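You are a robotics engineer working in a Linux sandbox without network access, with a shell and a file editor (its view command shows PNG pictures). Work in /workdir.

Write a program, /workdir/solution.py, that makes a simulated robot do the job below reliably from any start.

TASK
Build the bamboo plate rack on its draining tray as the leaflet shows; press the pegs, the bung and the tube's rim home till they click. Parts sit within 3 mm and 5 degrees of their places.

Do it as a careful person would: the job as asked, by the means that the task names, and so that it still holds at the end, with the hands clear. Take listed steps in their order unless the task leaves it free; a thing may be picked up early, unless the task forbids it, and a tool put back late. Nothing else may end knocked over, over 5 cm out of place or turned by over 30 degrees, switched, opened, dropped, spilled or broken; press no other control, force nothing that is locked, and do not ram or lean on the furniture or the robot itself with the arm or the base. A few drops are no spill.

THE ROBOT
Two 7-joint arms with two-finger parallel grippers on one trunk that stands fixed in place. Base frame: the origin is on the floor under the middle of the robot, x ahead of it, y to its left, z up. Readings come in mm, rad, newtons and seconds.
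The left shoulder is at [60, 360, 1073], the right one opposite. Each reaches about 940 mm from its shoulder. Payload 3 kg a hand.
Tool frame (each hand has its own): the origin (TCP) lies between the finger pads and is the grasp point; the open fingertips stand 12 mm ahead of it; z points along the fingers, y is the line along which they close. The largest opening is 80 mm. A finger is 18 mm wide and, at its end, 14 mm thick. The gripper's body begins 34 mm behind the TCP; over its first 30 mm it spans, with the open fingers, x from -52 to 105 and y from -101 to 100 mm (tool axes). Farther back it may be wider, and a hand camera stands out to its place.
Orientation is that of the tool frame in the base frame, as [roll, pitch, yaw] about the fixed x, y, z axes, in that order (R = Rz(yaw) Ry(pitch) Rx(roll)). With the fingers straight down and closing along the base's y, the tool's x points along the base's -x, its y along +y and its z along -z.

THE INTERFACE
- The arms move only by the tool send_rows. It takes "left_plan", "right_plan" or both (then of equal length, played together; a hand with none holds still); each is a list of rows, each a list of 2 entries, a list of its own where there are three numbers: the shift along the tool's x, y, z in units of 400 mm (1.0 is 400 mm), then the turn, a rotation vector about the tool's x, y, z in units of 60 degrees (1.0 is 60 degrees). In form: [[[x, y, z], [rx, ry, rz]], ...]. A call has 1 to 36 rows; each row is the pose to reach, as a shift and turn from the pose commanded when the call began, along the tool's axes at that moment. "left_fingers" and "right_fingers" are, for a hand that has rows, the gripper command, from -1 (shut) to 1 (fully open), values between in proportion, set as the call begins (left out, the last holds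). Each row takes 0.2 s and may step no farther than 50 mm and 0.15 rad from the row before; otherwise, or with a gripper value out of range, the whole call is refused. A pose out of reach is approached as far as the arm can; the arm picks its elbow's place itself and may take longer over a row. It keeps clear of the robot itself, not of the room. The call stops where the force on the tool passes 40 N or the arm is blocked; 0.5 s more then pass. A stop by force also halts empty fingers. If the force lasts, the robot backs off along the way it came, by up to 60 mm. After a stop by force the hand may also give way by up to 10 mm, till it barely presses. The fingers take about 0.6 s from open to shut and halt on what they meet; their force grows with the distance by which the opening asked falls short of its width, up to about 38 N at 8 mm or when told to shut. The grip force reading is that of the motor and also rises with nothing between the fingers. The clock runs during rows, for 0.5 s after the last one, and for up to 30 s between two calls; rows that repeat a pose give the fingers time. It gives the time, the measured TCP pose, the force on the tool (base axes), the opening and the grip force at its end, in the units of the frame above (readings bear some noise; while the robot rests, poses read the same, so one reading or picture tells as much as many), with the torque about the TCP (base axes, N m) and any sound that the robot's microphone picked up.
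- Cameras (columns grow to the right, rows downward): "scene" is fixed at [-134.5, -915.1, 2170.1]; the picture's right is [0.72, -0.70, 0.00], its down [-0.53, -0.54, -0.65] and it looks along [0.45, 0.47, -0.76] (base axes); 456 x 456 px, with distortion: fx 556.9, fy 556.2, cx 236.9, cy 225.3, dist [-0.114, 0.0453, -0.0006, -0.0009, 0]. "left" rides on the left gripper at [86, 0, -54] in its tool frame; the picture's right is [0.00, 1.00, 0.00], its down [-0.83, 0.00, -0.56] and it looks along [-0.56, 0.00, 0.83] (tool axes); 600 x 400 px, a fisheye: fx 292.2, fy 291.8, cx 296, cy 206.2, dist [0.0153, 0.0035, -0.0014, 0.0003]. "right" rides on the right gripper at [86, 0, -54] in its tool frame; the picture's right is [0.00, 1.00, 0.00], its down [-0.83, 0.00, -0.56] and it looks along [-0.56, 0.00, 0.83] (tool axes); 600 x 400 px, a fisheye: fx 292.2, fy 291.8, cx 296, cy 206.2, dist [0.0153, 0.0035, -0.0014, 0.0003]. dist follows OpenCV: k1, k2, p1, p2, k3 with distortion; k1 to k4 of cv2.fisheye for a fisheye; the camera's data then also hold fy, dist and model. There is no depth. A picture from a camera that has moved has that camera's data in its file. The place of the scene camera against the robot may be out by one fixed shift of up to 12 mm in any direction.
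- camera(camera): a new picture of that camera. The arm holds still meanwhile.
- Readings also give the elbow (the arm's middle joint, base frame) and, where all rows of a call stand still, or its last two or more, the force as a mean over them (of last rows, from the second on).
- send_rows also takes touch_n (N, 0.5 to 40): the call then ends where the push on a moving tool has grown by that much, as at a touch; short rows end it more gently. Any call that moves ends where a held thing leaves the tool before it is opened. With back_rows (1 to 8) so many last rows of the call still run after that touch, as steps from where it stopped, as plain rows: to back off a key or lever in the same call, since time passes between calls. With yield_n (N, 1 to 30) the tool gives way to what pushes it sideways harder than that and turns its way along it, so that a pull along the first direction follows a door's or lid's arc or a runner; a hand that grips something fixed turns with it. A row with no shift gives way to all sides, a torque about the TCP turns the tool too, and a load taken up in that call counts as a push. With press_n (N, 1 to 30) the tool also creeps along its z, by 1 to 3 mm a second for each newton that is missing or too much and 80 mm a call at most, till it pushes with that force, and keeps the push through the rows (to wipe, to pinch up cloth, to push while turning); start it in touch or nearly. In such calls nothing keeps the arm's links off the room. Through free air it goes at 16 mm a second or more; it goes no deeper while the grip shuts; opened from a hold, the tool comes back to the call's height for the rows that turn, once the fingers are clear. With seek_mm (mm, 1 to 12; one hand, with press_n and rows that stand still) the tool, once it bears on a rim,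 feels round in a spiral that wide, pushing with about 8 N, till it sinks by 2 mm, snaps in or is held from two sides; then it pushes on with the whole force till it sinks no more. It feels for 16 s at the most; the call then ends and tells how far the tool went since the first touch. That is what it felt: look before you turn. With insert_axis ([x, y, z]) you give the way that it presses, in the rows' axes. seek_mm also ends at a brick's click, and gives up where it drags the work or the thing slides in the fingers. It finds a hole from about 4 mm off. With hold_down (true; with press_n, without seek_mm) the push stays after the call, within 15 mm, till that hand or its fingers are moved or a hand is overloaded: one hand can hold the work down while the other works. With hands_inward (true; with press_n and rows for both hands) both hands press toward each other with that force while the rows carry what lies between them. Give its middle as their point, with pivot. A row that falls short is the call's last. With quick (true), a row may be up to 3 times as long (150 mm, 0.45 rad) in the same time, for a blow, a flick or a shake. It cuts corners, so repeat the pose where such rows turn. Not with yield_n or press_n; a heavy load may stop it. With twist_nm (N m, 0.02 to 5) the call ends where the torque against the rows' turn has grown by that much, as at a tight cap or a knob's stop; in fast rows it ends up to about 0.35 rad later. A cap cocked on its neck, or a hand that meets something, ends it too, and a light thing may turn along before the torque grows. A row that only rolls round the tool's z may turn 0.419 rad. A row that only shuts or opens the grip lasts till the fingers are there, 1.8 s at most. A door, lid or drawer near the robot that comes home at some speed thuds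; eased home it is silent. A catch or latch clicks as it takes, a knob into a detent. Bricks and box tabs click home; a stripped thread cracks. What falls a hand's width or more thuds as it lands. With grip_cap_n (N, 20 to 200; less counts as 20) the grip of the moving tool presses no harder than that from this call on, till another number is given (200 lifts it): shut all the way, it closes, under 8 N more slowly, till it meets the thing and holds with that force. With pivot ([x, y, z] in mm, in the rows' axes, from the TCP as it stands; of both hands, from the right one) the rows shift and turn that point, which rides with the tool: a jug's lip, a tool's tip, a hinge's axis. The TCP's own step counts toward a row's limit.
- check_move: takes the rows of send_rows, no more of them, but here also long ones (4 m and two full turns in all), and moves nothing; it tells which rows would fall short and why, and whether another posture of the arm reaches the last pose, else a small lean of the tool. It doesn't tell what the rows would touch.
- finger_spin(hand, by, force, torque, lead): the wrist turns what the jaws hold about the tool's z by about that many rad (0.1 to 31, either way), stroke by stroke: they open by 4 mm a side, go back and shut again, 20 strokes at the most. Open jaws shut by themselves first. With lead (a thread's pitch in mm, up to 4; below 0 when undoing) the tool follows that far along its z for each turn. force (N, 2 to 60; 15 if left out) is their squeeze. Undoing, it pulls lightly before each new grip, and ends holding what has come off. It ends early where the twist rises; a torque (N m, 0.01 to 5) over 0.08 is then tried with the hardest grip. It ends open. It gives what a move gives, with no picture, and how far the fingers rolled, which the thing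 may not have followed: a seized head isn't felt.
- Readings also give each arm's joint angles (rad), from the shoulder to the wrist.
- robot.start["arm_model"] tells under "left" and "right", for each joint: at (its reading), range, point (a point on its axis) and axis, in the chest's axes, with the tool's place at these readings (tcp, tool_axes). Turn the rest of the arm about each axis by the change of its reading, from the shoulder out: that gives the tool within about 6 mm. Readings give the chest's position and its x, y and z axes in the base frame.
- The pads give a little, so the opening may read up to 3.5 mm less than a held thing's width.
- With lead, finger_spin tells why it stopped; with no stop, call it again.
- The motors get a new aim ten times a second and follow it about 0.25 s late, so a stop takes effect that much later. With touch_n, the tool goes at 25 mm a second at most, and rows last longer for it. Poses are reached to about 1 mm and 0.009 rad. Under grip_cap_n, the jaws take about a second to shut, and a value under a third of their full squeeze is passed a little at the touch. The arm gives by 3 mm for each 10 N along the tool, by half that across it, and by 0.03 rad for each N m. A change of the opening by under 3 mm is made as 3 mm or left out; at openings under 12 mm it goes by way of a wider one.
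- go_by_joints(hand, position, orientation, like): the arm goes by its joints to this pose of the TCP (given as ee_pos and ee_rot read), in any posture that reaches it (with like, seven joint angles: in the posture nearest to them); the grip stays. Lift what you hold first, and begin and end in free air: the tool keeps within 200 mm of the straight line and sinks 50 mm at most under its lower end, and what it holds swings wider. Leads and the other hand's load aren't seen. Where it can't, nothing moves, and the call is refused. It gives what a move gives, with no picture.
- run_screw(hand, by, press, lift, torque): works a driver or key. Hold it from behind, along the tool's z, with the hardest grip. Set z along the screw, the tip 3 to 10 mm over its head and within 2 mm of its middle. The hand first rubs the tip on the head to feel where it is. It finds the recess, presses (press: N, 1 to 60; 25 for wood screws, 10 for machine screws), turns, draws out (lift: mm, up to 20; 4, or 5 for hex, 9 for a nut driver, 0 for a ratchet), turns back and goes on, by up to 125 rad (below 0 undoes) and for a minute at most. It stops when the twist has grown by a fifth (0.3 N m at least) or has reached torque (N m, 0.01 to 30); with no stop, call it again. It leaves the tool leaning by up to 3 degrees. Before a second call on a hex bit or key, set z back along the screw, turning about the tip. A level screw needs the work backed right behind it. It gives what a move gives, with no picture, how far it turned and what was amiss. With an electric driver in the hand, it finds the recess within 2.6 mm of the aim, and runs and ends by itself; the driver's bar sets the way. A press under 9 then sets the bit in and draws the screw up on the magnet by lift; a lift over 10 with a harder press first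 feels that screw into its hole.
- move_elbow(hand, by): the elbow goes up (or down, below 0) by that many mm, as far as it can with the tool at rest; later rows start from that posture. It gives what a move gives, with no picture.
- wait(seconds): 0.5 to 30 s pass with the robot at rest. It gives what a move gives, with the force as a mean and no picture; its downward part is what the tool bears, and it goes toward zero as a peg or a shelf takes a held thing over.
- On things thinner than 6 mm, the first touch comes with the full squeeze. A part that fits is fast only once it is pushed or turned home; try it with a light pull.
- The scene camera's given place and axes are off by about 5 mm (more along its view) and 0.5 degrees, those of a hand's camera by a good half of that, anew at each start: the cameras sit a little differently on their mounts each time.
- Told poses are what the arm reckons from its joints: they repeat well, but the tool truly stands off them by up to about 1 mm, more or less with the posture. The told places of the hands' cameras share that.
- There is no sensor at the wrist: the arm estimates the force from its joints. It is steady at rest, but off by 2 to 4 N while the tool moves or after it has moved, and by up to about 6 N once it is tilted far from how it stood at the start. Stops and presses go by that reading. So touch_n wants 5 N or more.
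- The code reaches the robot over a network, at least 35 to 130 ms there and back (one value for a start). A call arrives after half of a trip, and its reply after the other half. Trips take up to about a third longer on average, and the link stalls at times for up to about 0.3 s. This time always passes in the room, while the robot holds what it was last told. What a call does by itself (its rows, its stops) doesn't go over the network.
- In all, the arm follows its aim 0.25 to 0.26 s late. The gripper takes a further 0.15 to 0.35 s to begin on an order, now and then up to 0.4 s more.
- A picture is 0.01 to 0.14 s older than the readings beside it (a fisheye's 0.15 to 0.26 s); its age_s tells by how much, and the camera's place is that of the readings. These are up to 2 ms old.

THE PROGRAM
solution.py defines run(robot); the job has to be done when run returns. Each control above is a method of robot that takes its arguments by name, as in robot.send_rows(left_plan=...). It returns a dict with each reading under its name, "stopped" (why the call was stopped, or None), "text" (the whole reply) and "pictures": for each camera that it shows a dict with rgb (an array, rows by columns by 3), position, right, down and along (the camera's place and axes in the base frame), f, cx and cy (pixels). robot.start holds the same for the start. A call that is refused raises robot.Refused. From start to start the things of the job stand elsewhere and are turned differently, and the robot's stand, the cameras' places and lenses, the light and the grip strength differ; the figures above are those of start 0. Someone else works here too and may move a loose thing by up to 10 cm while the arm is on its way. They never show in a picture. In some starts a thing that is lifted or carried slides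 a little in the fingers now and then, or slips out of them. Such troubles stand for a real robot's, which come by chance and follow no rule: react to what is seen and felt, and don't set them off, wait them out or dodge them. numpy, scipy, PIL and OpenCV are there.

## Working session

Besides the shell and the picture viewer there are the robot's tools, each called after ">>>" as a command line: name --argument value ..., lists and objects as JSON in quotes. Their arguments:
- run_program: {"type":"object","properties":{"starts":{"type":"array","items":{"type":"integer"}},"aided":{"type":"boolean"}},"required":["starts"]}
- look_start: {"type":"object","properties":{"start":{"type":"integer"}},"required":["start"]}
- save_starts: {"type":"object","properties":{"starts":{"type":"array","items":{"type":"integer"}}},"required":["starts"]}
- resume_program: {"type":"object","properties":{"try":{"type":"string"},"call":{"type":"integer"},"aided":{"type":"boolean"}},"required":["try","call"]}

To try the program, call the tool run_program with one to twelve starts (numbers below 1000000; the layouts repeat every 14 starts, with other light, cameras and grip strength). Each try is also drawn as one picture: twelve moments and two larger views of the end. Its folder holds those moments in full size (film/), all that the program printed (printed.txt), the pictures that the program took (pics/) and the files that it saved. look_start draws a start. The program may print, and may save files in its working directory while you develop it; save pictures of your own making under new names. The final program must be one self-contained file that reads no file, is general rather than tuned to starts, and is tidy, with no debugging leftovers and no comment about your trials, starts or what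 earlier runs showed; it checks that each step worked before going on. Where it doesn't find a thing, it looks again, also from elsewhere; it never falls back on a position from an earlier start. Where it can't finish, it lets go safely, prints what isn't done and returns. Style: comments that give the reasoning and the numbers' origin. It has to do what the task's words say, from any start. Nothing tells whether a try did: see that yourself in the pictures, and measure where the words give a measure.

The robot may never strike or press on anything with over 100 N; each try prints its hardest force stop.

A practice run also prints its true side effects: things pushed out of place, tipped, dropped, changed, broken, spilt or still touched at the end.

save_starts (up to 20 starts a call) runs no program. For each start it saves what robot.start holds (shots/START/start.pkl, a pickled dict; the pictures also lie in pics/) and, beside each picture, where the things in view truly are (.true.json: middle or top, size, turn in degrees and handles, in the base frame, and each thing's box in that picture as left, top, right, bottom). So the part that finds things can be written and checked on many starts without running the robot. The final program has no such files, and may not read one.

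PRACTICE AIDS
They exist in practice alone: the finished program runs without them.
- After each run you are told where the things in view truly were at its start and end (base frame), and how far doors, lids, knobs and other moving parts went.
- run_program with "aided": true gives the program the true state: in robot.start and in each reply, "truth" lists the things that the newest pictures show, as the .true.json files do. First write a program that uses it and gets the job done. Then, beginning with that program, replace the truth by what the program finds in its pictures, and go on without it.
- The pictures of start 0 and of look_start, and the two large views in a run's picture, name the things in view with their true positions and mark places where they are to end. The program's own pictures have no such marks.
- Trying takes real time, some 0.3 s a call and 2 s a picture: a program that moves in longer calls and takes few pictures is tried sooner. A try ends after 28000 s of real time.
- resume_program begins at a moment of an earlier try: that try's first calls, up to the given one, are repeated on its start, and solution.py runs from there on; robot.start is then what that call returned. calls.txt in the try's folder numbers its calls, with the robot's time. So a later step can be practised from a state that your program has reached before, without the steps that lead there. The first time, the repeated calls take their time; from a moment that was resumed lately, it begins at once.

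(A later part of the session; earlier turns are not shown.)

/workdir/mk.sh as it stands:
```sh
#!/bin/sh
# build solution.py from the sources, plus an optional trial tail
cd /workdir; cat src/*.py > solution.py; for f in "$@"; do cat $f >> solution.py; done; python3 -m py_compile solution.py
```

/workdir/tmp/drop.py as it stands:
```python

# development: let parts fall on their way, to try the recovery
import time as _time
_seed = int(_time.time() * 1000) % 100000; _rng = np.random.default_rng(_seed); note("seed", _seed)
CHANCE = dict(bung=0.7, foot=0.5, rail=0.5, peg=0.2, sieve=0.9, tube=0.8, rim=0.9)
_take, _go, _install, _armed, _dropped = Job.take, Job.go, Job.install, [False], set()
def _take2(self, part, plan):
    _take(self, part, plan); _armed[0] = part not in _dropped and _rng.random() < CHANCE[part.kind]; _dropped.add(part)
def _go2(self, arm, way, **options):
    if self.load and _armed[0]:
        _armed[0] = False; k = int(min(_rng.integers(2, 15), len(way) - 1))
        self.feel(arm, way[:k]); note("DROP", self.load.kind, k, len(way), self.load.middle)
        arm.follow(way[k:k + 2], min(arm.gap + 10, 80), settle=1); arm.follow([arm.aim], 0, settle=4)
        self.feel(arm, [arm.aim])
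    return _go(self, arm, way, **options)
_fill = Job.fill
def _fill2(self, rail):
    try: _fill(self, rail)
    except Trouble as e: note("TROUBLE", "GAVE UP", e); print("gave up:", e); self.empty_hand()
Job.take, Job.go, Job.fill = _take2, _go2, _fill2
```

```bash
cd /workdir && cat src/e_plan.py
```

```text
# ----------------------------------------------------------------------------
# Planning: which hand takes a part, and how, so that it can also put it down.
# ----------------------------------------------------------------------------

# width: across the jaws; play: how much wider they open on the way in and out; tip: of the fingers above the part's
# underside; period: the turn after which it fits its seat again; entry: how far it sinks into the seat before release;
# within: a height over that place that it gets under only inside the seat, past any bevel or step at the edge.
Grip = namedtuple("Grip", "width play tip period entry within")
GRIPS = {
    "foot": Grip(20.0, 18.0, 8.0, 180, BRACKET_TOP - TRAY_FLOOR, 2.7),
    "rail": Grip(22.0, 20.0, 6.0, 180, FOOT_HEIGHT - FOOT_NOTCH_FLOOR + RAIL_NOTCH, 4.5),
    "peg": Grip(13.0, 8.0, 50.0, 15, TENON, 8.4),
    "bung": Grip(21.0, 17.0, 9.5, 15, BUNG_STEM, 4.5),
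    "sieve": Grip(54.0, 14.0, 4.0, 15, 3.0, 1.8),
    "tube": Grip(54.0, 18.0, 80.0, 15, SOCKET_TOP - TRAY_FLOOR - SIEVE_HEIGHT, 4.5),
    "rim": Grip(59.6, 14.4, 2.0, 180, RIM_SKIRT, 5.0),
}
# The fingers don't fit into the socket beside the sieve, so it sinks the rest of the way by itself.
SIEVE_FALL = SOCKET_TOP - TRAY_FLOOR - GRIPS["sieve"].entry
TILTS = (0.0, 20.0, 27.0, 34.0, 40.0, 45.0, 50.0)
MOST_TILT = 53.0  # beyond it the hand's body meets the table
LOOK_HEIGHT = 45.0  # of the tool above a grasp, for the picture before it
DETOUR = 2.0  # the cost of putting a part down on the way and taking it anew

# hold: the tool in the part's frame; pick and put: how the part leans in the jaws, from how it lay and from its goal.
Plan = namedtuple("Plan", "cost arm hold width pick goal put")
NO_PLAN = Plan(np.inf, *[None] * 6)


def cheapest(plans):
    return min([NO_PLAN, *plans], key=lambda plan: plan.cost)


def shortfall(value, least, wish):
    """0 at the wish and above, 1 at the least that will do, endless below it."""
    return np.where(value < least, np.inf, np.maximum((wish - value) / (wish - least), 0) ** 2)


def rate_hand(tools, opening, scene):
    """How tight the room is for the hand at each of these poses."""
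    points = hand_points(opening)
    world, is_tip = apply_all(tools, points), points[:, 2] > -10
    tips, body = world[:, is_tip], world[:, ~is_tip]
    # The fingertips have to work close over the table and the rack. Heights are known to 1 mm, places only to 3.
    rack = [thing for thing in scene if thing.lineage()[-1].kind == "tray" and thing.kind != "peg"]
    under = np.minimum(clearance(tips, 0, rack, 1.0), tips[..., 2].min(axis=1) - TABLE_Z)
    beside = clearance(tips + 3 * UP, 0, rack, 4.5)
    room = np.min([clearance(tips, 0, [thing for thing in scene if thing not in rack], 12.0),
                   clearance(body, 2, scene, 12.0), body[..., 2].min(axis=1) - TABLE_Z], axis=0)
    able = (under >= 0.5) & (-tools[:, 2, 2] >= np.cos(np.radians(MOST_TILT)))
    return np.where(able, shortfall(room, 2.5, 12) + 3 * shortfall(beside, 0.5, 4.5), np.inf)


def rate(arm, tools, opening, scene):
    """How awkward each tool pose is for the arm, among these things."""
    shape, tools = tools.shape[:-2], tools.reshape(-1, 4, 4)
    cost = np.zeros(len(tools))
    for poses in (raised(tools, LOOK_HEIGHT), tools):
        reach, bend, roll, balls = arm.posture(poses)
        cost = np.maximum(cost, shortfall(reach, 4, 30) + shortfall(bend, 5, 35) + shortfall(roll, 22, 45))
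    marks = np.array([(0, -25, 0), (0, 25, 0), (0, 0, -40)])
    for failed in arm.failures:  # what did not work once is better tried some other way
        apart = np.linalg.norm(apply_all(tools - failed, marks), axis=-1).max(axis=1)
        cost += np.exp(-(apart / 25) ** 2)
    able = np.isfinite(cost)
    cost[able] += (rate_hand(tools[able], opening, scene)
                   + shortfall(clearance(balls[able], WRIST_RADIUS, scene, 12.0), 2.5, 12))
    return cost.reshape(shape)


def rate_own_room(kind, holds, wish):
    """How near the hand's body comes to the part that it holds."""
    points = hand_points(GRIPS[kind].width)
    return shortfall(clearance(apply_all(holds, points[points[:, 2] < -30]), 0, [Thing(kind, np.eye(4))]), 3, wish)


def resting_places(kind, posture, yaws, scene, table):
    """Free places on the table for a part in this posture, and how cramped or near the edge each is."""
    spots = itertools.product(range(540, 861, 40), range(-560, 561, 40), yaws)
    places = np.array([pose_of((x, y, 0), yaw) for x, y, yaw in spots]) @ posture
    points = SHAPES[kind].points
    points = apply_all(places, points[::len(points) // 40])
    costs = shortfall(clearance(points, 0, scene, 130.0), 22, 130) + shortfall(inside(table, points).min(axis=1), 20, 130)
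    return places[np.isfinite(costs)], costs[np.isfinite(costs)]


# -- upright parts ------------------------------------------------------------


def tip_depth(tilt):
    """How far the fingers' lowest corner (12 mm ahead, 9 mm aside) lies under the TCP."""
    return 12 * np.cos(np.radians(tilt)) + 9 * np.abs(np.sin(np.radians(tilt)))


@functools.cache
def holds_of(kind):
    """Tool poses in the part's frame (by yaw, then all the rest), and how much less good each is."""
    offsets = np.arange(-90, 91, 15) if kind == "rail" else (-62, -15, 0, 15, 62) if kind == "foot" else [0]
    # With the camera lowered the seat is seen poorly; but a peg wedged in among others may leave no choice.
    choices = list(itertools.product(TILTS + (-20.0,) * (kind == "peg"), offsets))
    holds = np.array([tool_pose((offset, 0, GRIPS[kind].tip + tip_depth(tilt)), 0, tilt) for tilt, offset in choices])
    costs = np.array([0.3 * (tilt / 45) ** 2 + 0.5 * (offset / 90) ** 2 + 1.5 * (tilt < 0) for tilt, offset in choices])
    turns = np.array([pose_of(yaw=yaw) for yaw in range(0, 360, 180 if kind in BARS else 15)])
    return turns[:, None] @ holds, costs + rate_own_room(kind, holds, 6)


def rolls_of(kind):
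    """A bar at the end of the reach may be taken or set down leaning: 12 degrees gain 40 mm.

    So leaning, a foot has 0.9 mm to spare between its brackets, a rail only 0.4 in its notches.
    """
    angles = (0, -6, 6, -12, 12) if kind in BARS else (0,)
    rolls = [pose_of((0, 0, 3 + 10 * abs(np.sin(np.radians(angle)))), roll=angle) @ pose_of((0, 0, -3))
             for angle in angles]
    return np.array(rolls), (np.array(angles) / (7 if kind == "rail" else 10)) ** 2


def rate_holds(arm, kind, pose, holds, scene):
    """The cost of each hold on a part at this pose, and the best roll for it."""
    rolls, costs = rolls_of(kind)
    rated = rate(arm, pose @ rolls[:, None, None] @ holds, GRIPS[kind].width + GRIPS[kind].play, scene)
    rated += costs[:, None, None]
    return rated.min(axis=0), rolls[rated.argmin(axis=0)]


def rate_picks(arms, kind, pose, scene):
    """For each arm and hold, the cost of taking a part from this pose, and the roll to take it with."""
    holds, costs = holds_of(kind)
    rated = {arm: rate_holds(arm, kind, pose, holds, scene) for arm in arms}
    return {arm: (picks + costs, rolls) for arm, (picks, rolls) in rated.items()}


def release_pose(goal):
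    return raised(goal.pose, SIEVE_FALL * (goal.kind == "sieve" and goal.parent is not None))


def rate_puts(arms, goal, scene):
    """The same for setting a part down."""
    return {arm: rate_holds(arm, goal.kind, release_pose(goal), holds_of(goal.kind)[0], scene) for arm in arms}


def combine(part, picks, goal, puts):
    """The best plan from these costs. The part may arrive turned by any multiple of its period."""
    holds, grip, plans = holds_of(part.kind)[0], GRIPS[part.kind], []
    for arm, turn in itertools.product(picks, range(0, 360, grip.period)):
        put_costs, put_rolls = (np.roll(values, -turn * len(holds) // 360, axis=0) for values in puts[arm])
        spin = pose_of(yaw=turn)
        total = picks[arm][0] + put_costs + abs(wrapped(yaw_of(goal.pose @ spin) - yaw_of(part.pose))) / 5000
        best = np.unravel_index(total.argmin(), total.shape)
        plans.append(Plan(total[best], arm, holds[best], grip.width, picks[arm][1][best],
                          Thing(part.kind, goal.pose @ spin, parent=goal.parent), inverse(spin) @ put_rolls[best] @ spin))
    return cheapest(plans)


def plan_move(arms, part, seat, scene, table):
    """How to take an upright part, and where to: its seat, or a resting place if no one hold serves both ends."""
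    kind = part.kind
    picks, puts = rate_picks(arms, kind, part.pose, scene), rate_puts(arms, seat, scene)
    best = combine(part, picks, seat, puts)
    least = DETOUR + sum(min(costs.min() for costs, _ in rated.values()) for rated in (picks, puts))
    if kind == "peg" or best.cost <= least:  # a peg does not stand safely by itself
        return best
    yaws = range(0, 180, 30) if kind in BARS else range(0, 180, 60) if kind == "rim" else (0,)
    places, _ = resting_places(kind, raised(np.eye(4), TABLE_Z), yaws, scene, table)
    # Both arms reach best in the middle of the table's near side.
    for pose in sorted(places, key=lambda pose: np.hypot(pose[0, 3] - 500, pose[1, 3]))[:60]:
        rest = Thing(kind, pose)
        first = combine(part, picks, rest, rate_puts(arms, rest, scene))
        if first.cost + DETOUR < best.cost:
            second = combine(rest, rate_picks(arms, kind, pose, scene), seat, puts)
            best = cheapest([best, first._replace(cost=first.cost + DETOUR + second.cost)])
        if best.cost < least + 0.5:
            break
    return best


# -- fallen parts -------------------------------------------------------------
# Near the table the hand can tilt by some 45 degrees either way about the line that the jaws close along,
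# but hardly at all about any other. So a part is righted by quarter turns about that line.

PAD = np.array(list(itertools.product(range(-7, 8, 2), [0], range(-10, 11, 2))), float)  # 2 mm inside its edges


def turns_to_go(kind, pose):
    """How many quarter turns a part is from upright; a bar on its side or back has to go by way of its end."""
    along, _, up = pose[2, :3]
    half_way = abs(along) > 0.7 if kind in BARS else up > -0.7
    return 0 if up > 0.7 else 1 if half_way else 2


def laid(kind, closing):
    """The part's pose with its middle at the origin, its axis along x, and this direction in it along y."""
    pose, axis = np.eye(4), AXES[kind]
    closing = unit(closing - axis * (closing @ axis))
    pose[:3, :3] = axis, closing, np.cross(axis, closing)
    return pose @ pose_of(-SHAPES[kind].middle)


def closings_of(part):
    """The directions in a part that the jaws could close along, as it lies."""
    up = part.pose[2, :3]
    if part.kind in BARS:
        return [direction for direction in np.vstack([np.eye(3)[1:], -np.eye(3)[1:]]) if abs(direction @ up) < 0.75]
    angles = np.arctan2(up[1], up[0]) + np.radians(np.arange(0, 360, 30))
    return [direction for direction in np.c_[np.cos(angles), np.sin(angles), 0 * angles] if abs(direction @ up) < 0.1]


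def pinches(kind, closing, width, pose):
    """The holds along this closing direction that clear the table at this pose, and how poorly each holds."""
    frame, half = laid(kind, closing), np.ptp(SHAPES[kind].points @ AXES[kind]) / 2
    step = max(3, half / 6)
    spots = itertools.product(np.arange(-6, 7) * step, [0], range(-15, 16, 3))
    spots = np.array([pose_of(spot) for spot in spots])
    holds = inverse(frame) @ spots[:, None] @ np.array([tool_pose((0, 0, 0), 0, tilt) for tilt in range(0, 360, 5)])
    holds = holds[-(pose @ holds)[..., 2, 2] > np.cos(np.radians(MOST_TILT))]
    part = Thing(kind, np.eye(4))
    touch = np.all([distance_to(part, apply_all(holds, PAD + (0, side * (width / 2 - 0.1), 0))) < 0.01
                    for side in (-1, 1)], axis=0)
    # A long patch in the middle of the pads holds best, and best of all near the part's middle.
    shares = touch / np.maximum(touch.sum(axis=1, keepdims=True), 1)
    centres = shares @ PAD
    length = np.sqrt(12 * np.maximum(shares @ np.sum(PAD ** 2, axis=1) - np.sum(centres ** 2, axis=1), 0))
    costs = (shortfall(length, 5, 18) + 0.5 * np.sum(centres ** 2, axis=1) / 10 ** 2
             + 0.5 * ((frame @ holds)[:, 0, 3] / 90) ** 2)
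    holds, costs = holds[np.isfinite(costs)], costs[np.isfinite(costs)]
    costs += 2 * rate_own_room(kind, holds, 18)  # the hand must not brush a bar that stands on its end
    able = np.isfinite(costs + rate_hand(pose @ holds, width + GRIPS[kind].play, []))
    return holds[able], costs[able]


def postures_of(kind, closing):
    """Each way to set a part down over the origin with this direction level: its pose, its lean, and the cost."""
    shape = SHAPES[kind]
    for quarter in range(4):
        pose = rested(kind, pose_of(pitch=90 * quarter) @ laid(kind, closing))
        # A small, low part rights itself from a lean; the bung, which tips soonest, from 24 degrees.
        squat = kind not in BARS + ("peg",) and np.ptp(apply(pose, shape.points)[:, 2]) < 25
        for lean in (0, -6, 6, -12, 12) if squat else (0,):
            leaning = rested(kind, turned(pose, pose_of(pitch=lean), (0, 0, TABLE_Z)))
            yield pose, inverse(pose) @ leaning, 2 * DETOUR * (1 + turns_to_go(kind, pose)) + abs(lean) / 20


def turns_of(part):
    """Each way to close the jaws on a part: width, the lean they give it, holds, and the postures to leave it in.

    With each posture come its lean and the cost of each hold, as far as the table alone decides that.
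    """
    kind = part.kind
    for closing in closings_of(part):
        width = np.ptp(part.shape.points @ closing) if kind in BARS else GRIPS[kind].width
        direction = part.pose[:3, :3] @ closing
        # The jaws may close level on a bar that leans sideways; they turn it as they do.
        slope = np.arcsin(direction[2])
        for angle in (0, slope) if abs(slope) > 0.05 else (0,):
            pose = turned(part.pose, from_twist(np.r_[0, 0, 0, angle * unit(np.cross(UP, direction))]), part.middle)
            holds, costs = pinches(kind, closing, width, pose)
            if len(holds):
                yield width, inverse(part.pose) @ pose, holds, [
                    (posture, lean, costs + 2 * abs(angle) + cost
                     + rate_hand(posture @ lean @ holds, width + GRIPS[kind].play, []))
                    for posture, lean, cost in postures_of(kind, closing)]


def find_rest(arms, plan, part, scene, table):
    """Complete a plan, whose goal is as yet a posture over the origin, with a roomy place near by."""
    kind, opening = part.kind, plan.width + GRIPS[part.kind].play
    places, costs = resting_places(kind, plan.goal.pose, range(0, 360, 30), scene, table)
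    costs += np.linalg.norm(places[:, :2, 3] - part.middle[:2], axis=1) / 600
    costs += rate(plan.arm, places @ plan.put @ plan.hold, opening, scene)
    if not np.isfinite(costs).any():
        return NO_PLAN
    best = np.argsort(costs)[:300]
    places, costs, to_go = places[best], costs[best], turns_to_go(kind, plan.goal.pose)
    if to_go:  # a hand has to be able to turn it further from there
        onward = [holds[rated.argmin()] for _, _, holds, endings in turns_of(plan.goal) for posture, _, rated in endings
                  if turns_to_go(kind, posture) < to_go and np.isfinite(rated).any()]
        costs += np.min([costs + np.inf] + [rate(arm, places @ hold, opening, scene) for arm in arms for hold in onward], axis=0)
    return plan._replace(cost=plan.cost + costs.min(), goal=Thing(kind, places[costs.argmin()]))


def plan_turn(arms, part, scene, table):
    """Take a part however it lies, and set it down in the open, a quarter turn nearer to upright if that can be."""
    plans = {}
    for (width, pick, holds, endings), arm in itertools.product(turns_of(part), arms):
        picks = rate(arm, part.pose @ pick @ holds, width + GRIPS[part.kind].play, scene)
        for posture, lean, costs in endings:
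            best = (picks + costs).argmin()
            plan = Plan(picks[best] + costs[best], arm, holds[best], width, pick, Thing(part.kind, posture), lean)
            key = arm, turns_to_go(part.kind, posture)
            plans[key] = cheapest([plans.get(key, NO_PLAN), plan])
    best = NO_PLAN
    for plan in sorted(plans.values(), key=lambda plan: plan.cost):
        if plan.cost < best.cost:
            best = cheapest([best, find_rest(arms, plan, part, scene, table)])
    return best


def plan_aside(arms, part, scene, table):
    """Where to set down a part that is already in the hand."""
    arm, hold = part.parent, inverse(part.local)
    closing = np.round(hold[:3, 1]) if part.kind in BARS else hold[:3, 1]
    plans = [Plan(cost, arm, hold, arm.gap, None, Thing(part.kind, posture), lean)
             for posture, lean, cost in postures_of(part.kind, closing)]
    return cheapest(find_rest(arms, plan, part, scene, table) for plan in plans)


def plan_step(arms, part, seat, scene, table):
    """The next move that brings a part nearer to its seat."""
    scene = [thing for thing in scene if thing is not part]
    plan = NO_PLAN if turns_to_go(part.kind, part.pose) else plan_move(arms, part, seat, scene, table)
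    return plan if plan.arm else plan_turn(arms, part, scene, table)


def plan_push(arms, seat, opening, scene):
    """An arm, and the tool pose at which its fingertips would bear on the top of a part in this seat."""
    top = apply(seat.pose, seat.shape.high * UP)
    choices = np.array(list(itertools.product(range(0, 360, 15), TILTS)))
    # A tilted finger bears with its lower edge.
    tools = np.array([tool_pose(top, yaw, tilt) @ pose_of((9 * (tilt > 0), 0, -12)) for yaw, tilt in choices])
    costs = np.array([rate(arm, tools, opening, scene) + (choices[:, 1] / 45) ** 2
                      + np.linalg.norm(arm.tool[:3, 3] - top) / 300
                      + np.abs(wrapped(choices[:, 0] - arm.angles(arm.tool)[0])) / 1000 for arm in arms])
    arm, tool = np.unravel_index(costs.argmin(), costs.shape)
    return (arms[arm], tools[tool]) if np.isfinite(costs.min()) else (None, None)


# -- the tray -----------------------------------------------------------------

WALL_WIDTH, WALL_OPENING = 3.0, 16.0


def wall_holds():
    """Pinches of the tray's wall away from brackets, boss and socket, the fingertips 1.5 mm over its floor."""
    x, y = np.array(TRAY_HALF) - WALL_WIDTH / 2
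    spots = [(along, sign * y, 0) for along in (-90, -40, 10) for sign in (-1, 1)] + [(-x, 0, 90), (x, -20, 90)]
    return np.array([tool_pose((x, y, TRAY_FLOOR + 1.5 + tip_depth(tilt)), yaw + turn, tilt)
                     for (x, y, yaw), turn, tilt in itertools.product(spots, (0, 180), (0, 20, 34))])


def reach_cost(arms, seat, shift=(0, 0, 0)):
    """How awkward a seat is by its distance alone."""
    moved = Thing(seat.kind, shifted(seat.pose, shift), parent=seat.parent)
    return min(costs.min() for costs, _ in rate_puts(arms, moved, []).values())


def plan_pull(arms, tray, seat, scene, table):
    """A short, free slide of the tray that brings the seat into reach: cost, arm, tool pose and shift."""
    others = [thing for thing in scene if tray not in thing.lineage()]
    tools, pulls = tray.pose @ wall_holds(), [(np.inf, None, None, None)]
    for length, heading in itertools.product((20, 32, 44, 60, 80), range(120, 241, 15)):
        shift = apply(pose_of(yaw=heading), (length, 0, 0))
        on_way = [Thing("tray", shifted(tray.pose, share * shift)) for share in (0.5, 1)]
        if inside(table, on_way[-1].points).min() < 5 or any(overlaps(thing, others, depth=-4.0) for thing in on_way):
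            continue
        cost = reach_cost(arms, seat, shift) + (length / 60) ** 2
        for arm in arms if cost < min(pull[0] for pull in pulls) else ():
            rated = rate(arm, tools, WALL_OPENING, [thing for thing in scene if thing is not tray])
            rated = np.maximum(rated, rate(arm, shifted(tools, shift), WALL_OPENING, others))
            pulls.append((cost + rated.min(), arm, wall_holds()[rated.argmin()], shift))
    return min(pulls, key=lambda pull: pull[0])
```

```bash
cd /workdir && ./mk.sh tmp/log.py tmp/drop.py && echo ok
```

```text
ok
```

>>> run_program --starts '[14,16,17,19]'

```text
start 14: the program ran to its end; ended at 1116 s after 550 calls; force stops 0; side effects: none; picture: runs/030_start14/film.png
truly, at the start (base frame, mm): draining tray middle [781.0, -101.0, 751.0], turned -109.0 degrees; rack foot middle [652.0, 159.0, 752.0], turned -179.0 degrees; rack rail middle [743.0, 415.0, 751.0], turned 12.0 degrees; rack foot middle [771.0, 211.0, 752.0], turned 169.0 degrees; rack rail middle [684.0, 320.0, 751.0], turned -165.0 degrees; drain sieve middle [923.0, -425.0, 744.0], turned 175.0 degrees; chopstick tube middle [851.0, -526.0, 792.0], turned 49.0 degrees; rack peg middle [651.0, -349.0, 784.0], turned -82.0 degrees; rack peg middle [694.0, -343.0, 784.0], turned -82.0 degrees; rack peg middle [738.0, -336.0, 784.0], turned -82.0 degrees; rack peg middle [781.0, -330.0, 784.0], turned -82.0 degrees; rack peg middle [825.0, -323.0, 784.0], turned -82.0 degrees; rack peg middle [657.0, -393.0, 784.0], turned -82.0 degrees; rack peg middle [701.0, -386.0, 784.0], turned -82.0 degrees; rack peg middle [744.0, -380.0, 784.0], turned -82.0 degrees; rack peg middle [788.0, -373.0, 784.0], turned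 -82.0 degrees
truly, at the end (base frame, mm): draining tray middle [781.0, -99.0, 751.0], turned -109.0 degrees; rack foot middle [825.0, 27.0, 756.0], turned 161.0 degrees; rack rail middle [758.0, -52.0, 765.0], turned -109.0 degrees; rack foot middle [763.0, -154.0, 756.0], turned 161.0 degrees; rack rail middle [830.0, -76.0, 765.0], turned -109.0 degrees; drain sieve middle [923.0, -425.0, 744.0], turned 175.0 degrees; chopstick tube middle [847.0, -527.0, 792.0], turned 50.0 degrees; rack peg middle [853.0, -8.0, 804.0], turned -4.0 degrees; rack peg middle [841.0, -42.0, 804.0], turned -49.0 degrees; rack peg middle [830.0, -76.0, 804.0], turned -64.0 degrees; rack peg middle [779.0, -327.0, 784.0], turned -82.0 degrees; rack peg middle [823.0, -321.0, 784.0], turned -82.0 degrees; rack peg middle [781.0, 17.0, 804.0], turned -79.0 degrees; rack peg middle [769.0, -17.0, 804.0], turned -79.0 degrees; rack peg middle [694.0, -261.0, 747.0], turned -107.0 degrees; rack peg middle [818.0, -110.0, 804.0], turned -80.0 degrees
gave up: no hand can take the peg
Not finished: something is in the way of the fingers. Still to be fitted: tube x 1, rim x 1, sieve x 1, peg x 3

start 16: the program ran to its end; ended at 380 s after 174 calls; force stops 0; side effects: none; picture: runs/030_start16/film.png
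truly, at the start (base frame, mm): draining tray middle [762.0, -68.0, 751.0], turned -91.0 degrees; rack foot middle [601.0, 42.0, 752.0], turned -105.0 degrees; rack rail middle [754.0, 314.0, 751.0], turned 0.0 degrees; rack foot middle [833.0, 207.0, 752.0], turned 55.0 degrees; rack rail middle [731.0, 464.0, 751.0], turned -19.0 degrees; drain sieve middle [580.0, -150.0, 744.0], turned 30.0 degrees; chopstick tube middle [629.0, -369.0, 792.0], turned -37.0 degrees; rack peg middle [740.0, -285.0, 784.0], turned -91.0 degrees; rack peg middle [784.0, -285.0, 784.0], turned -91.0 degrees; rack peg middle [828.0, -286.0, 784.0], turned -91.0 degrees; rack peg middle [872.0, -287.0, 784.0], turned -91.0 degrees; rack peg middle [916.0, -287.0, 784.0], turned -91.0 degrees; rack peg middle [739.0, -328.0, 784.0], turned -91.0 degrees; rack peg middle [783.0, -329.0, 784.0], turned -91.0 degrees; rack peg middle [827.0, -330.0, 784.0], turned -91.0 degrees; rack peg middle [871.0, -331.0, 784.0], turned -91.0 degrees
truly, at the end (base frame, mm): draining tray middle [761.0, -60.0, 751.0], turned -91.0 degrees; rack foot middle [766.0, 115.0, 752.0], turned 179.0 degrees; rack rail middle [754.0, 314.0, 751.0], turned 0.0 degrees; rack foot middle [833.0, 207.0, 752.0], turned 55.0 degrees; rack rail middle [731.0, 464.0, 751.0], turned -19.0 degrees; drain sieve middle [580.0, -150.0, 744.0], turned 30.0 degrees; chopstick tube middle [629.0, -369.0, 792.0], turned -37.0 degrees; rack peg middle [740.0, -285.0, 784.0], turned -91.0 degrees; rack peg middle [784.0, -285.0, 784.0], turned -91.0 degrees; rack peg middle [828.0, -286.0, 784.0], turned -91.0 degrees; rack peg middle [872.0, -287.0, 784.0], turned -91.0 degrees; rack peg middle [739.0, -328.0, 784.0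], turned -91.0 degrees; rack peg middle [783.0, -329.0, 784.0], turned -91.0 degrees; rack peg middle [827.0, -330.0, 784.0], turned -91.0 degrees; rack peg middle [871.0, -331.0, 784.0], turned -91.0 degrees; tube rim middle [548.0, -250.0, 746.0], turned -16.0 degrees
Not finished: the foot is not where it was. Still to be fitted: tube x 1, rail x 2, foot x 2, rim x 1, sieve x 1, peg x 10

start 17: the program ran to its end; ended at 1436 s after 704 calls; force stops 0; side effects: none; picture: runs/030_start17/film.png
truly, at the start (base frame, mm): draining tray middle [761.0, -61.0, 751.0], turned -87.0 degrees; rack foot middle [853.0, 146.0, 752.0], turned -173.0 degrees; rack rail middle [821.0, 428.0, 751.0], turned 162.0 degrees; rack foot middle [707.0, 293.0, 752.0], turned 1.0 degrees; rack rail middle [921.0, 244.0, 751.0], turned 11.0 degrees; drain sieve middle [638.0, -488.0, 744.0], turned 161.0 degrees; chopstick tube middle [882.0, -451.0, 792.0], turned -58.0 degrees; rack peg middle [649.0, -273.0, 784.0], turned -106.0 degrees; rack peg middle [691.0, -286.0, 784.0], turned -106.0 degrees; rack peg middle [734.0, -298.0, 784.0], turned -106.0 degrees; rack peg middle [776.0, -311.0, 784.0], turned -106.0 degrees; rack peg middle [818.0, -323.0, 784.0], turned -106.0 degrees; rack peg middle [637.0, -316.0, 784.0], turned -106.0 degrees; rack peg middle [679.0, -328.0, 784.0], turned -106.0 degrees; rack peg middle [721.0, -341.0, 784.0], turned -106.0 degrees; rack peg middle [763.0, -353.0, 784.0], turned -106.0 degrees
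truly, at the end (base frame, mm): draining tray middle [762.0, -60.0, 751.0], turned -87.0 degrees; rack foot middle [765.0, -117.0, 756.0], turned -177.0 degrees; rack rail middle [798.0, -19.0, 765.0], turned 93.0 degrees; rack foot middle [755.0, 74.0, 756.0], turned -177.0 degrees; rack rail middle [722.0, -24.0, 765.0], turned 93.0 degrees; drain sieve middle [803.0, -179.0, 748.0], turned 168.0 degrees; chopstick tube middle [906.0, -204.0, 767.0], turned -13.0 degrees; rack peg middle [802.0, -91.0, 804.0], turned -28.0 degrees; rack peg middle [800.0, -55.0, 804.0], turned -102.0 degrees; rack peg middle [722.0, -24.0, 804.0], turned -102.0 degrees; rack peg middle [720.0, 12.0, 804.0], turned -102.0 degrees; rack peg middle [718.0, 48.0, 804.0], turned -102.0 degrees; rack peg middle [726.0, -96.0, 804.0], turned -102.0 degrees; rack peg middle [724.0, -60.0, 804.0], turned -24.0 degrees; rack peg middle [798.0, -19.0, 804.0], turned -57.0 degrees; rack peg middle [796.0, 17.0, 804.0], turned 153.0 degrees
Not finished: no hand can take the tube. Still to be fitted: tube x 1, rim x 1

start 19: the program ran to its end; ended at 622 s after 265 calls; force stops 9, the hardest at 59 N; side effects: none; picture: runs/030_start19/film.png
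truly, at the start (base frame, mm): draining tray middle [701.0, 44.0, 751.0], turned -97.0 degrees; rack foot middle [713.0, 278.0, 752.0], turned 1.0 degrees; rack rail middle [898.0, 141.0, 751.0], turned 104.0 degrees; rack foot middle [829.0, 367.0, 752.0], turned 19.0 degrees; rack rail middle [671.0, 472.0, 751.0], turned 68.0 degrees; drain sieve middle [564.0, -224.0, 744.0], turned 99.0 degrees; chopstick tube middle [744.0, -371.0, 792.0], turned 99.0 degrees; rack peg middle [664.0, -192.0, 784.0], turned -96.0 degrees; rack peg middle [707.0, -196.0, 784.0], turned -96.0 degrees; rack peg middle [751.0, -201.0, 784.0], turned -96.0 degrees; rack peg middle [795.0, -205.0, 784.0], turned -96.0 degrees; rack peg middle [839.0, -210.0, 784.0], turned -96.0 degrees; rack peg middle [659.0, -236.0, 784.0], turned -96.0 degrees; rack peg middle [703.0, -240.0, 784.0], turned -96.0 degrees; rack peg middle [747.0, -245.0, 784.0], turned -96.0 degrees; rack peg middle [791.0, -249.0, 784.0], turned -96.0 degrees
truly, at the end (base frame, mm): draining tray middle [703.0, 43.0, 751.0], turned -97.0 degrees; rack foot middle [719.0, 175.0, 756.0], turned -7.0 degrees; rack rail middle [670.0, 85.0, 765.0], turned -97.0 degrees; rack foot middle [696.0, -15.0, 756.0], turned -7.0 degrees; rack rail middle [745.0, 75.0, 765.0], turned 83.0 degrees; drain sieve middle [564.0, -224.0, 744.0], turned 99.0 degrees; chopstick tube middle [710.0, -527.0, 767.0], turned -37.0 degrees; rack peg middle [736.0, 3.0, 804.0], turned -67.0 degrees; rack peg middle [741.0, 40.0, 804.0], turned -97.0 degrees; rack peg middle [745.0, 75.0, 804.0], turned -52.0 degrees; rack peg middle [749.0, 111.0, 804.0], turned -52.0 degrees; rack peg middle [753.0, 147.0, 804.0], turned -67.0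 degrees; rack peg middle [621.0, -521.0, 747.0], turned -150.0 degrees; rack peg middle [704.0, -241.0, 784.0], turned -96.0 degrees; rack peg middle [748.0, -245.0, 784.0], turned -96.0 degrees; rack peg middle [791.0, -250.0, 784.0], turned -96.0 degrees
gave up: stopped in row 12 (right hand): the force on the tool passed its limit at 45 N (the readings are from after the stop); the commanded pose is now the measured one
Not finished: stopped in row 16 (right hand): the force on the tool passed its limit at 54 N (the readings are from after the stop); the commanded pose is now the measured one. Still to be fitted: tube x 1, rim x 1, sieve x 1, peg x 5
```

```bash
cd /workdir && cat src/c_search.py src/c_trace.py
```

```text
# ----------------------------------------------------------------------------
# Searching: top views made from the pictures give rough places, which the edge fit then checks.
# ----------------------------------------------------------------------------

CELL = 2.0
AREA = ((440.0, 1100.0), (-760.0, 760.0))  # x and y of all that the arms could reach on the table


def ramp(values, zero, one):
    return np.clip((values - zero) / (one - zero), 0, 1)


def colour_masks(picture):
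    """How much each pixel is of each colour (0 to 1), and whether it shows the scene at all."""
    if picture.masks is None:
        rows, columns = np.indices(picture.rgb.shape[:2])[:, ::4, ::4]
        pixels = np.stack([columns, rows], axis=-1).reshape(-1, 2).astype(float)
        rays = picture.rays(pixels)
        free = picture.shows(pixels) & np.isinf(cast(picture.eye, rays, solids_of([picture.hand]))[0])
        free = ndimage.binary_erosion(free.reshape(rows.shape), border_value=1)
        # The table is the least red of what lies in the middle of the work area.
        ground = picture.eye + rays * ((TABLE_Z - picture.eye[2]) / np.minimum(rays[:, 2:], -1e-3))
        central = (np.abs(ground[:, 0] - 760) < 220) & (np.abs(ground[:, 1]) < 600)
        looks = cv2.GaussianBlur(picture.looks, (0, 0), 3)[::4, ::4][free & central.reshape(rows.shape)]
        table = np.median(looks[looks[:, 1] < np.percentile(looks[:, 1], 35)], axis=0)
        bright, red, yellow = (picture.looks - table).transpose(2, 0, 1)
        warm = ramp(red, 0.15, 0.32) * ramp(red + yellow, 0.25, 0.45)
        orange = ramp(red, 0.62, 0.8) * ramp(bright, -0.7, -0.4)
        pale = ramp(red - yellow, 0.12, 0.28) * ramp(red + yellow, 0.4, 0.25)
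        picture.masks = dict(wood=warm * (1 - orange), orange=orange, grey=pale, white=pale * ramp(bright, 0.25, 0.6),
                             green=ramp(red, 0.17, 0.09),
                             seen=cv2.resize(free.astype(np.float32), picture.rgb.shape[1::-1]))
    return picture.masks


def top_view(pictures, colour, height, area):
    """A colour's share on the level at this height, over all pictures; 0.5 where none shows it."""
    xs, ys = np.meshgrid(*(np.arange(low, high, CELL) for low, high in area), indexing="ij")
    points = np.stack([xs, ys, np.full_like(xs, TABLE_Z + height)], axis=-1)
    total, weights = np.full(xs.shape, 0.5e-4), np.full(xs.shape, 1e-4)
    for picture in pictures:
        masks, pixels = colour_masks(picture), picture.project(points)
        # Steep views count most: they show the least of a thing's sides.
        steepness = np.maximum(unit(picture.eye - points)[..., 2], 0)
        weight = (sample(masks["seen"], pixels) > 0.99) * picture.shows(pixels) * steepness ** 4
        total += weight * sample(masks[colour].astype(np.float32), pixels)
        weights += weight
    return (total / weights).astype(np.float32)


def match(view, within, around, yaw):
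    """Score each place by the colour's share in the points within less that in the points around."""
    size = int(np.ceil(np.linalg.norm(around, axis=1).max() / CELL)) + 1
    kernel, turn = np.zeros((2 * size + 1,) * 2, np.float32), pose_of(yaw=yaw)[:2, :2]
    for points, sign in ((within, 1), (around, -1)):
        cells = np.round(points @ turn.T / CELL).astype(int) + size
        np.add.at(kernel, (cells[:, 0], cells[:, 1]), sign / len(points))
    return cv2.filter2D(view, -1, kernel, borderType=cv2.BORDER_REPLICATE)


def best_places(view, within, around, yaws, area, count):
    """The best few (score, x, y, yaw), at least 16 mm apart."""
    best, best_yaw = np.full(view.shape, -np.inf), np.zeros(view.shape)
    for yaw in yaws:
        score = match(view, within, around, yaw)
        best_yaw[score > best] = yaw
        best = np.maximum(best, score)
    peaks = np.argwhere(best == ndimage.maximum_filter(best, 17))
    peaks = sorted(peaks, key=lambda cell: -best[tuple(cell)])[:count]
    return [(best[i, j], area[0][0] + i * CELL, area[1][0] + j * CELL, best_yaw[i, j]) for i, j in peaks]


def flat_grid(half_x, half_y):
    return np.stack(np.meshgrid(np.arange(-half_x, half_x + 1), np.arange(-half_y, half_y + 1)), -1).reshape(-1, 2)


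def outline_points(thing):
    """Points just inside and just outside a thing's outline as seen from above."""
    grid = flat_grid(*np.ceil([thing.shape.radius + 14] * 2))
    heights = {apply(thing.pose, solid.centre)[2].round(1) for solid in thing.shape.solids}
    distance = np.min([distance_to(thing, np.c_[grid, np.full(len(grid), z)]) for z in heights], axis=0)
    return grid[(distance < -0.9) & (distance > -14)], grid[(distance > 3) & (distance < 11)]


def find_table(pictures):
    """The outline of the table top: the rectangle round all green patches over 60 mm wide."""
    cells = np.argwhere(ndimage.binary_opening(top_view(pictures, "green", 0, AREA) > 0.6, np.ones((30, 30))))
    return cv2.boxPoints(cv2.minAreaRect(np.float32(cells * CELL + np.array(AREA)[:, 0])))


def inside(outline, points):
    """How far each point lies inside a convex outline."""
    normals = unit(np.roll(outline, -1, axis=0) - outline)[:, ::-1] * [1, -1]
    normals *= np.sign((outline.mean(axis=0) - outline[0]) @ normals[0])
    return (points[..., :2] @ normals.T - np.sum(outline * normals, axis=1)).min(axis=-1)


def find_leaflet(pictures):
    """The leaflet stands behind the work: a long white edge with green in front of it."""
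    area = ((820.0, 1180.0), AREA[1])
    band = flat_grid(5, 225)
    ends = np.vstack([flat_grid(5, 8) + [8, sign * 240] for sign in (-1, 1)] * 12)
    view = top_view(pictures, "white", 6, area)
    places = best_places(view, band + [14, 0], np.vstack([band - [8, 0], ends]), np.arange(-30, 31, 2), area, 1)
    score, x, y, yaw = places[0]
    return Thing("leaflet", pose_of((x, y, TABLE_Z), yaw)) if score > 0.35 else None


# For each kind: its colour, the height of the cut that is matched, and the angle after which that cut repeats.
SEARCH = {"tray": ("grey", 11.0, 180), "tube": ("wood", 100.0, 0), "holder": ("wood", 13.0, 180),
          "rail": ("wood", 19.0, 180), "foot": ("wood", 14.0, 180), "bung": ("orange", 16.0, 0),
          "rim": ("white", 10.5, 180), "sieve": ("grey", 7.0, 0)}


def nearest_pictures(pictures, thing, count=3):
    showing = [picture for picture in pictures for pixel in [picture.project(thing.middle)]
               if picture.shows(pixel, margin=10) and sample(colour_masks(picture)["seen"], [[pixel]]) > 0.99]
    return sorted(showing, key=lambda picture: np.linalg.norm(picture.eye - thing.middle))[:count]


def footprint(thing):
    return cv2.convexHull(np.float32(thing.points[:, :2]))[:, 0]


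def overlaps(thing, scene, depth=3.0):
    """Whether a thing on the table would lie that deep in another one; hollow things count as filled."""
    standing = [other for other in scene if other.points[:, 2].min() < TABLE_Z + 1]
    return (clearance(np.vstack([thing.points, thing.middle]), 0, scene) < -depth
            or any(inside(footprint(other), thing.middle) > 0 for other in standing))


def search(pictures, thing, scene, table=None, candidates=6):
    """Move a thing, with what sits in it, to where the pictures show it standing on the table; tells whether they do."""
    colour, height, period = SEARCH[thing.kind]
    others = [other for other in scene if thing not in other.lineage()]
    within, around = outline_points(Thing(thing.kind, np.eye(4)))
    view = top_view(pictures, colour, height, AREA)
    if thing.kind == "tube":  # only the tube is wood both low down and this high up
        view = np.minimum(view, top_view(pictures, colour, 50.0, AREA))
    yaws = np.arange(0, max(period, 1), np.clip(150 / thing.shape.radius, 2, 6))
    before, found = thing.pose, []
    for score, x, y, yaw in best_places(view, within, around, yaws, AREA, 60):
        # The holder looks the same from both ends, so it is taken to be turned as little as possible.
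        yaw = yaw_of(before) + wrapped(yaw - yaw_of(before), 180)
        for turn in (0, 180) if thing.kind == "tray" else (0,):
            thing.pose = pose_of((x, y, TABLE_Z), yaw + turn)
            views = nearest_pictures(pictures, thing)
            if (score < 0.15 or len(found) >= candidates or not views or overlaps(thing, others)
                    or table is not None and inside(table, thing.middle) < -10):
                continue
            # The cameras may not be calibrated yet, so each picture is given some play for the check.
            play = [Unknown(view.sway, 1.5, 0.4, np.eye(4)) for view in views]
            fit(views, [lying_flat(thing)] + play, scene, reaches=(12, 6, 3))
            share, total = agreement(views, thing, scene, within=1.5, plain_only=thing.kind != "tray")
            found.append((share * (total > 8), thing.pose))
            for unknown in play:
                unknown.undo()
    share, pose = max(found, key=lambda entry: entry[0], default=(0, None))
    note("search", thing.kind, [entry[0] for entry in found])
    thing.pose = pose if share > 0.45 else before
    return share > 0.45


# ----------------------------------------------------------------------------
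# Tracing a part that has fallen, however it lies. What the known things don't explain in
# several pictures outlines it in space; the edge fit then tells which way up it is.
# ----------------------------------------------------------------------------

COLOURS = {"bung": "orange", "rim": "white", "sieve": "grey"}  # all else is wood
MAY_LOOK = {"wood": (WOOD, BROWN, HOLE, ORANGE), "orange": (ORANGE,), "white": (WHITE, STEEL), "grey": (WHITE, STEEL)}
RANDOM = np.random.default_rng(0)


def evidence(picture, colour, scene, table):
    """At half size: up to 1 where a part of this colour shows, -1 where none can be; and the known things' distance."""
    masks = colour_masks(picture)
    rows, columns = np.indices(picture.rgb.shape[:2])[:, ::2, ::2]
    rays = picture.rays(np.stack([columns, rows], axis=-1).astype(float))
    distance, look = (values.reshape(rows.shape) for values in cast(picture.eye, rays.reshape(-1, 3), solids_of(scene)))
    ground = picture.eye + rays * ((TABLE_Z - picture.eye[2]) / np.minimum(rays[..., 2:], -1e-3))
    look[(look == TABLE) & (inside(table, ground) < 8)] = UNKNOWN
    explained = ndimage.binary_dilation(np.isin(MATERIAL[look], MAY_LOOK[colour] + (UNKNOWN,)), iterations=2)
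    # On its own colour, a part shows only by shading where the known surface should be even.
    depth = np.minimum(distance, 2000.0)
    even = ((ndimage.maximum_filter(look, 5) == ndimage.minimum_filter(look, 5)) & (look != UNKNOWN)
            & (ndimage.maximum_filter(np.abs(ndimage.laplace(depth)), 3) < 2))
    shading = ramp(ndimage.morphological_gradient(picture.looks[::2, ::2, 0], 3), 0.06, 0.2) * even
    share = masks[colour][::2, ::2]
    score = np.where(explained, np.maximum(share, shading) * (1 + shading), 2 * share) - 1
    return score.astype(np.float32), depth.astype(np.float32)


class Trace:
    """The evidence for a part in each cell of the space over an area, up to 150 mm high."""

    def __init__(self, pictures, kind, scene, table, area):
        self.kind, self.shape = kind, SHAPES[kind]
        limits = np.array([*area, (TABLE_Z, TABLE_Z + 150)])
        self.corner, self.cell = limits[:, 0], np.cbrt(np.prod(np.diff(limits)) / 1e6)  # a million cells
        axes = [np.arange(low + self.cell / 2, high, self.cell, dtype=np.float32) for low, high in limits]
        self.points = np.stack(np.meshgrid(*axes, indexing="ij"), axis=-1)
        total, count = np.zeros((2, *self.points.shape[:3]), np.float32)
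        for picture in pictures:
            score, depth = evidence(picture, COLOURS.get(kind, "wood"), scene, table)
            for index, points in enumerate(self.points):
                pixels = picture.project(points)
                shown = (picture.shows(pixels) & (sample(picture.masks["seen"], pixels) > 0.99)
                         & (np.linalg.norm(points - picture.eye, axis=-1) < sample(depth, pixels / 2) + 3))
                total[index] += shown * sample(score, pixels / 2)
                count[index] += shown
        self.grid = total / np.maximum(count, 3)
        body = RANDOM.uniform(self.shape.low, self.shape.high, (4000, 3))
        depth = distance_to(Thing(kind, np.eye(4)), body)
        self.body = body[(-3 < depth) & (depth < -0.5)][:200] - self.shape.middle

    def scores(self, middles, turns):
        points = self.body @ turns.as_matrix().transpose(0, 2, 1) + middles[:, None]
        cells = np.floor((points - self.corner) / self.cell).astype(int) + 1
        cells = np.clip(cells, 0, np.add(self.grid.shape, 1))
        return np.pad(self.grid, 1, constant_values=-1)[tuple(cells.transpose(2, 0, 1))].mean(axis=1)

    def take_best(self, count=3000):
        """The best score and pose, by breeding from the best of many; that place is then struck out."""
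        blurred = ndimage.uniform_filter(np.maximum(self.grid, 0) ** 3, max(2, int(8 / self.cell))).ravel().clip(1e-9)
        middles = self.points.reshape(-1, 3)[RANDOM.choice(blurred.size, count, p=blurred / blurred.sum(dtype=float))]
        # Most things come to rest standing or lying, a few leaning.
        pitches = RANDOM.choice([0, 90], count) + RANDOM.choice([0, 30], count, p=[0.7, 0.3]) * RANDOM.normal(size=count)
        turns = Rotation.from_euler("ZY", np.c_[RANDOM.uniform(0, 360, count), pitches], degrees=True)
        scores = self.scores(middles, turns)
        for spread in np.geomspace(0.3 * self.shape.radius + 2, 1.0, 12):
            best = np.argsort(-scores)[:count // 15]
            parents = np.resize(best, count)
            sizes = spread * RANDOM.random((count, 1)) * (np.arange(count) >= len(best))[:, None]
            middles = middles[parents] + sizes * RANDOM.normal(size=(count, 3))
            turns = Rotation.from_rotvec(sizes / self.shape.radius * RANDOM.normal(size=(count, 3))) * turns[parents]
            scores = self.scores(middles, turns)
        best = scores.argmax()
        pose = from_twist(np.r_[middles[best], turns[best].as_rotvec()]) @ pose_of(-self.shape.middle)
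        near = np.linalg.norm(self.points - middles[best], axis=-1) < self.shape.radius + 5
        self.grid[near] = np.minimum(self.grid[near], np.where(distance_to(Thing(self.kind, pose), self.points[near]) < 5, 0, 1))
        return scores[best], pose


def alike_poses(kind, pose):
    """The poses that fill much the same space: a bar's rolls, either end up, and the turns of the rim's bar."""
    shape = SHAPES[kind]
    axis = pose[:3, :3] @ AXES[kind]
    axis *= np.copysign(1, axis[2])
    heading, slope = np.degrees(np.arctan2(axis[1], axis[0])), np.degrees(np.arcsin(min(axis[2], 1)))
    if kind in BARS:
        turns = [pose_of(pitch=-slope, roll=roll) for roll in range(0, 360, 30)]
    else:
        turns = [pose_of(pitch=90 - slope + flip) @ pose_of(yaw=yaw)
                 for flip in ((0,) if kind in ("tube", "sieve") else (0, 180))
                 for yaw in (range(0, 180, 30) if kind == "rim" else (0,))]
    return [pose_of(apply(pose, shape.middle), heading) @ turn @ pose_of(-shape.middle) for turn in turns]


def squared(thing):
    """The thing's pose, turned the least way to stand or lie level."""
    up = thing.pose[2, :3]
    sides = np.vstack([np.eye(3), -np.eye(3)] if thing.kind in BARS else [UP, -UP, unit(up * [1, 1, 0])])
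    side = thing.pose[:3, :3] @ sides[(sides @ up).argmax()]
    turn = Rotation.align_vectors([UP], [side])[0].as_rotvec()
    return turned(thing.pose, from_twist(np.r_[0, 0, 0, turn]), thing.middle)


def locate(pictures, part, scene, table, centre):
    """Move a part to where the pictures show it within 180 mm of centre; tells whether they do."""
    def free():
        return [Unknown(part, 4.0, 8.0, pose_of(part.middle))] + [swaying(picture) for picture in pictures]

    def level():
        return [lying_flat(part, 4.0, 8.0)] + [swaying(picture) for picture in pictures]

    others, before = [thing for thing in scene if part not in thing.lineage()], part.pose
    trace = Trace(pictures, part.kind, others, table, centre[:2, None] + np.array(both(180.0)))
    for _ in range(3):
        score, pose = trace.take_best()
        note("   trace", part.kind, score, apply(pose, part.shape.middle), pose[:3, :3] @ AXES[part.kind])
        if score < 0.05:
            break
        guesses = [Guess(alike, free, (9, 5, 3), 0) for alike in alike_poses(part.kind, pose)]
        best_fit(pictures, part, scene, guesses, plain_only=False)
        # Where it fits as well lying level on the table or the tray's floor, that gives its height better.
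        over = pose_of(part.shape.middle, pitch=180) @ pose_of(-part.shape.middle)
        guesses = [Guess(rested(part.kind, squared(part) @ turn, TABLE_Z + floor), level, (4, 3), 0)
                   for turn in (np.eye(4), over) for floor in (0, TRAY_FLOOR)]
        guesses += [Guess(part.pose, free, (3,), 0.06), Guess(before, level, (4, 3), -0.02)]
        if best_fit(pictures, part, scene, guesses, plain_only=False) > 0.45:
            return True
    part.pose = before
    return False
```

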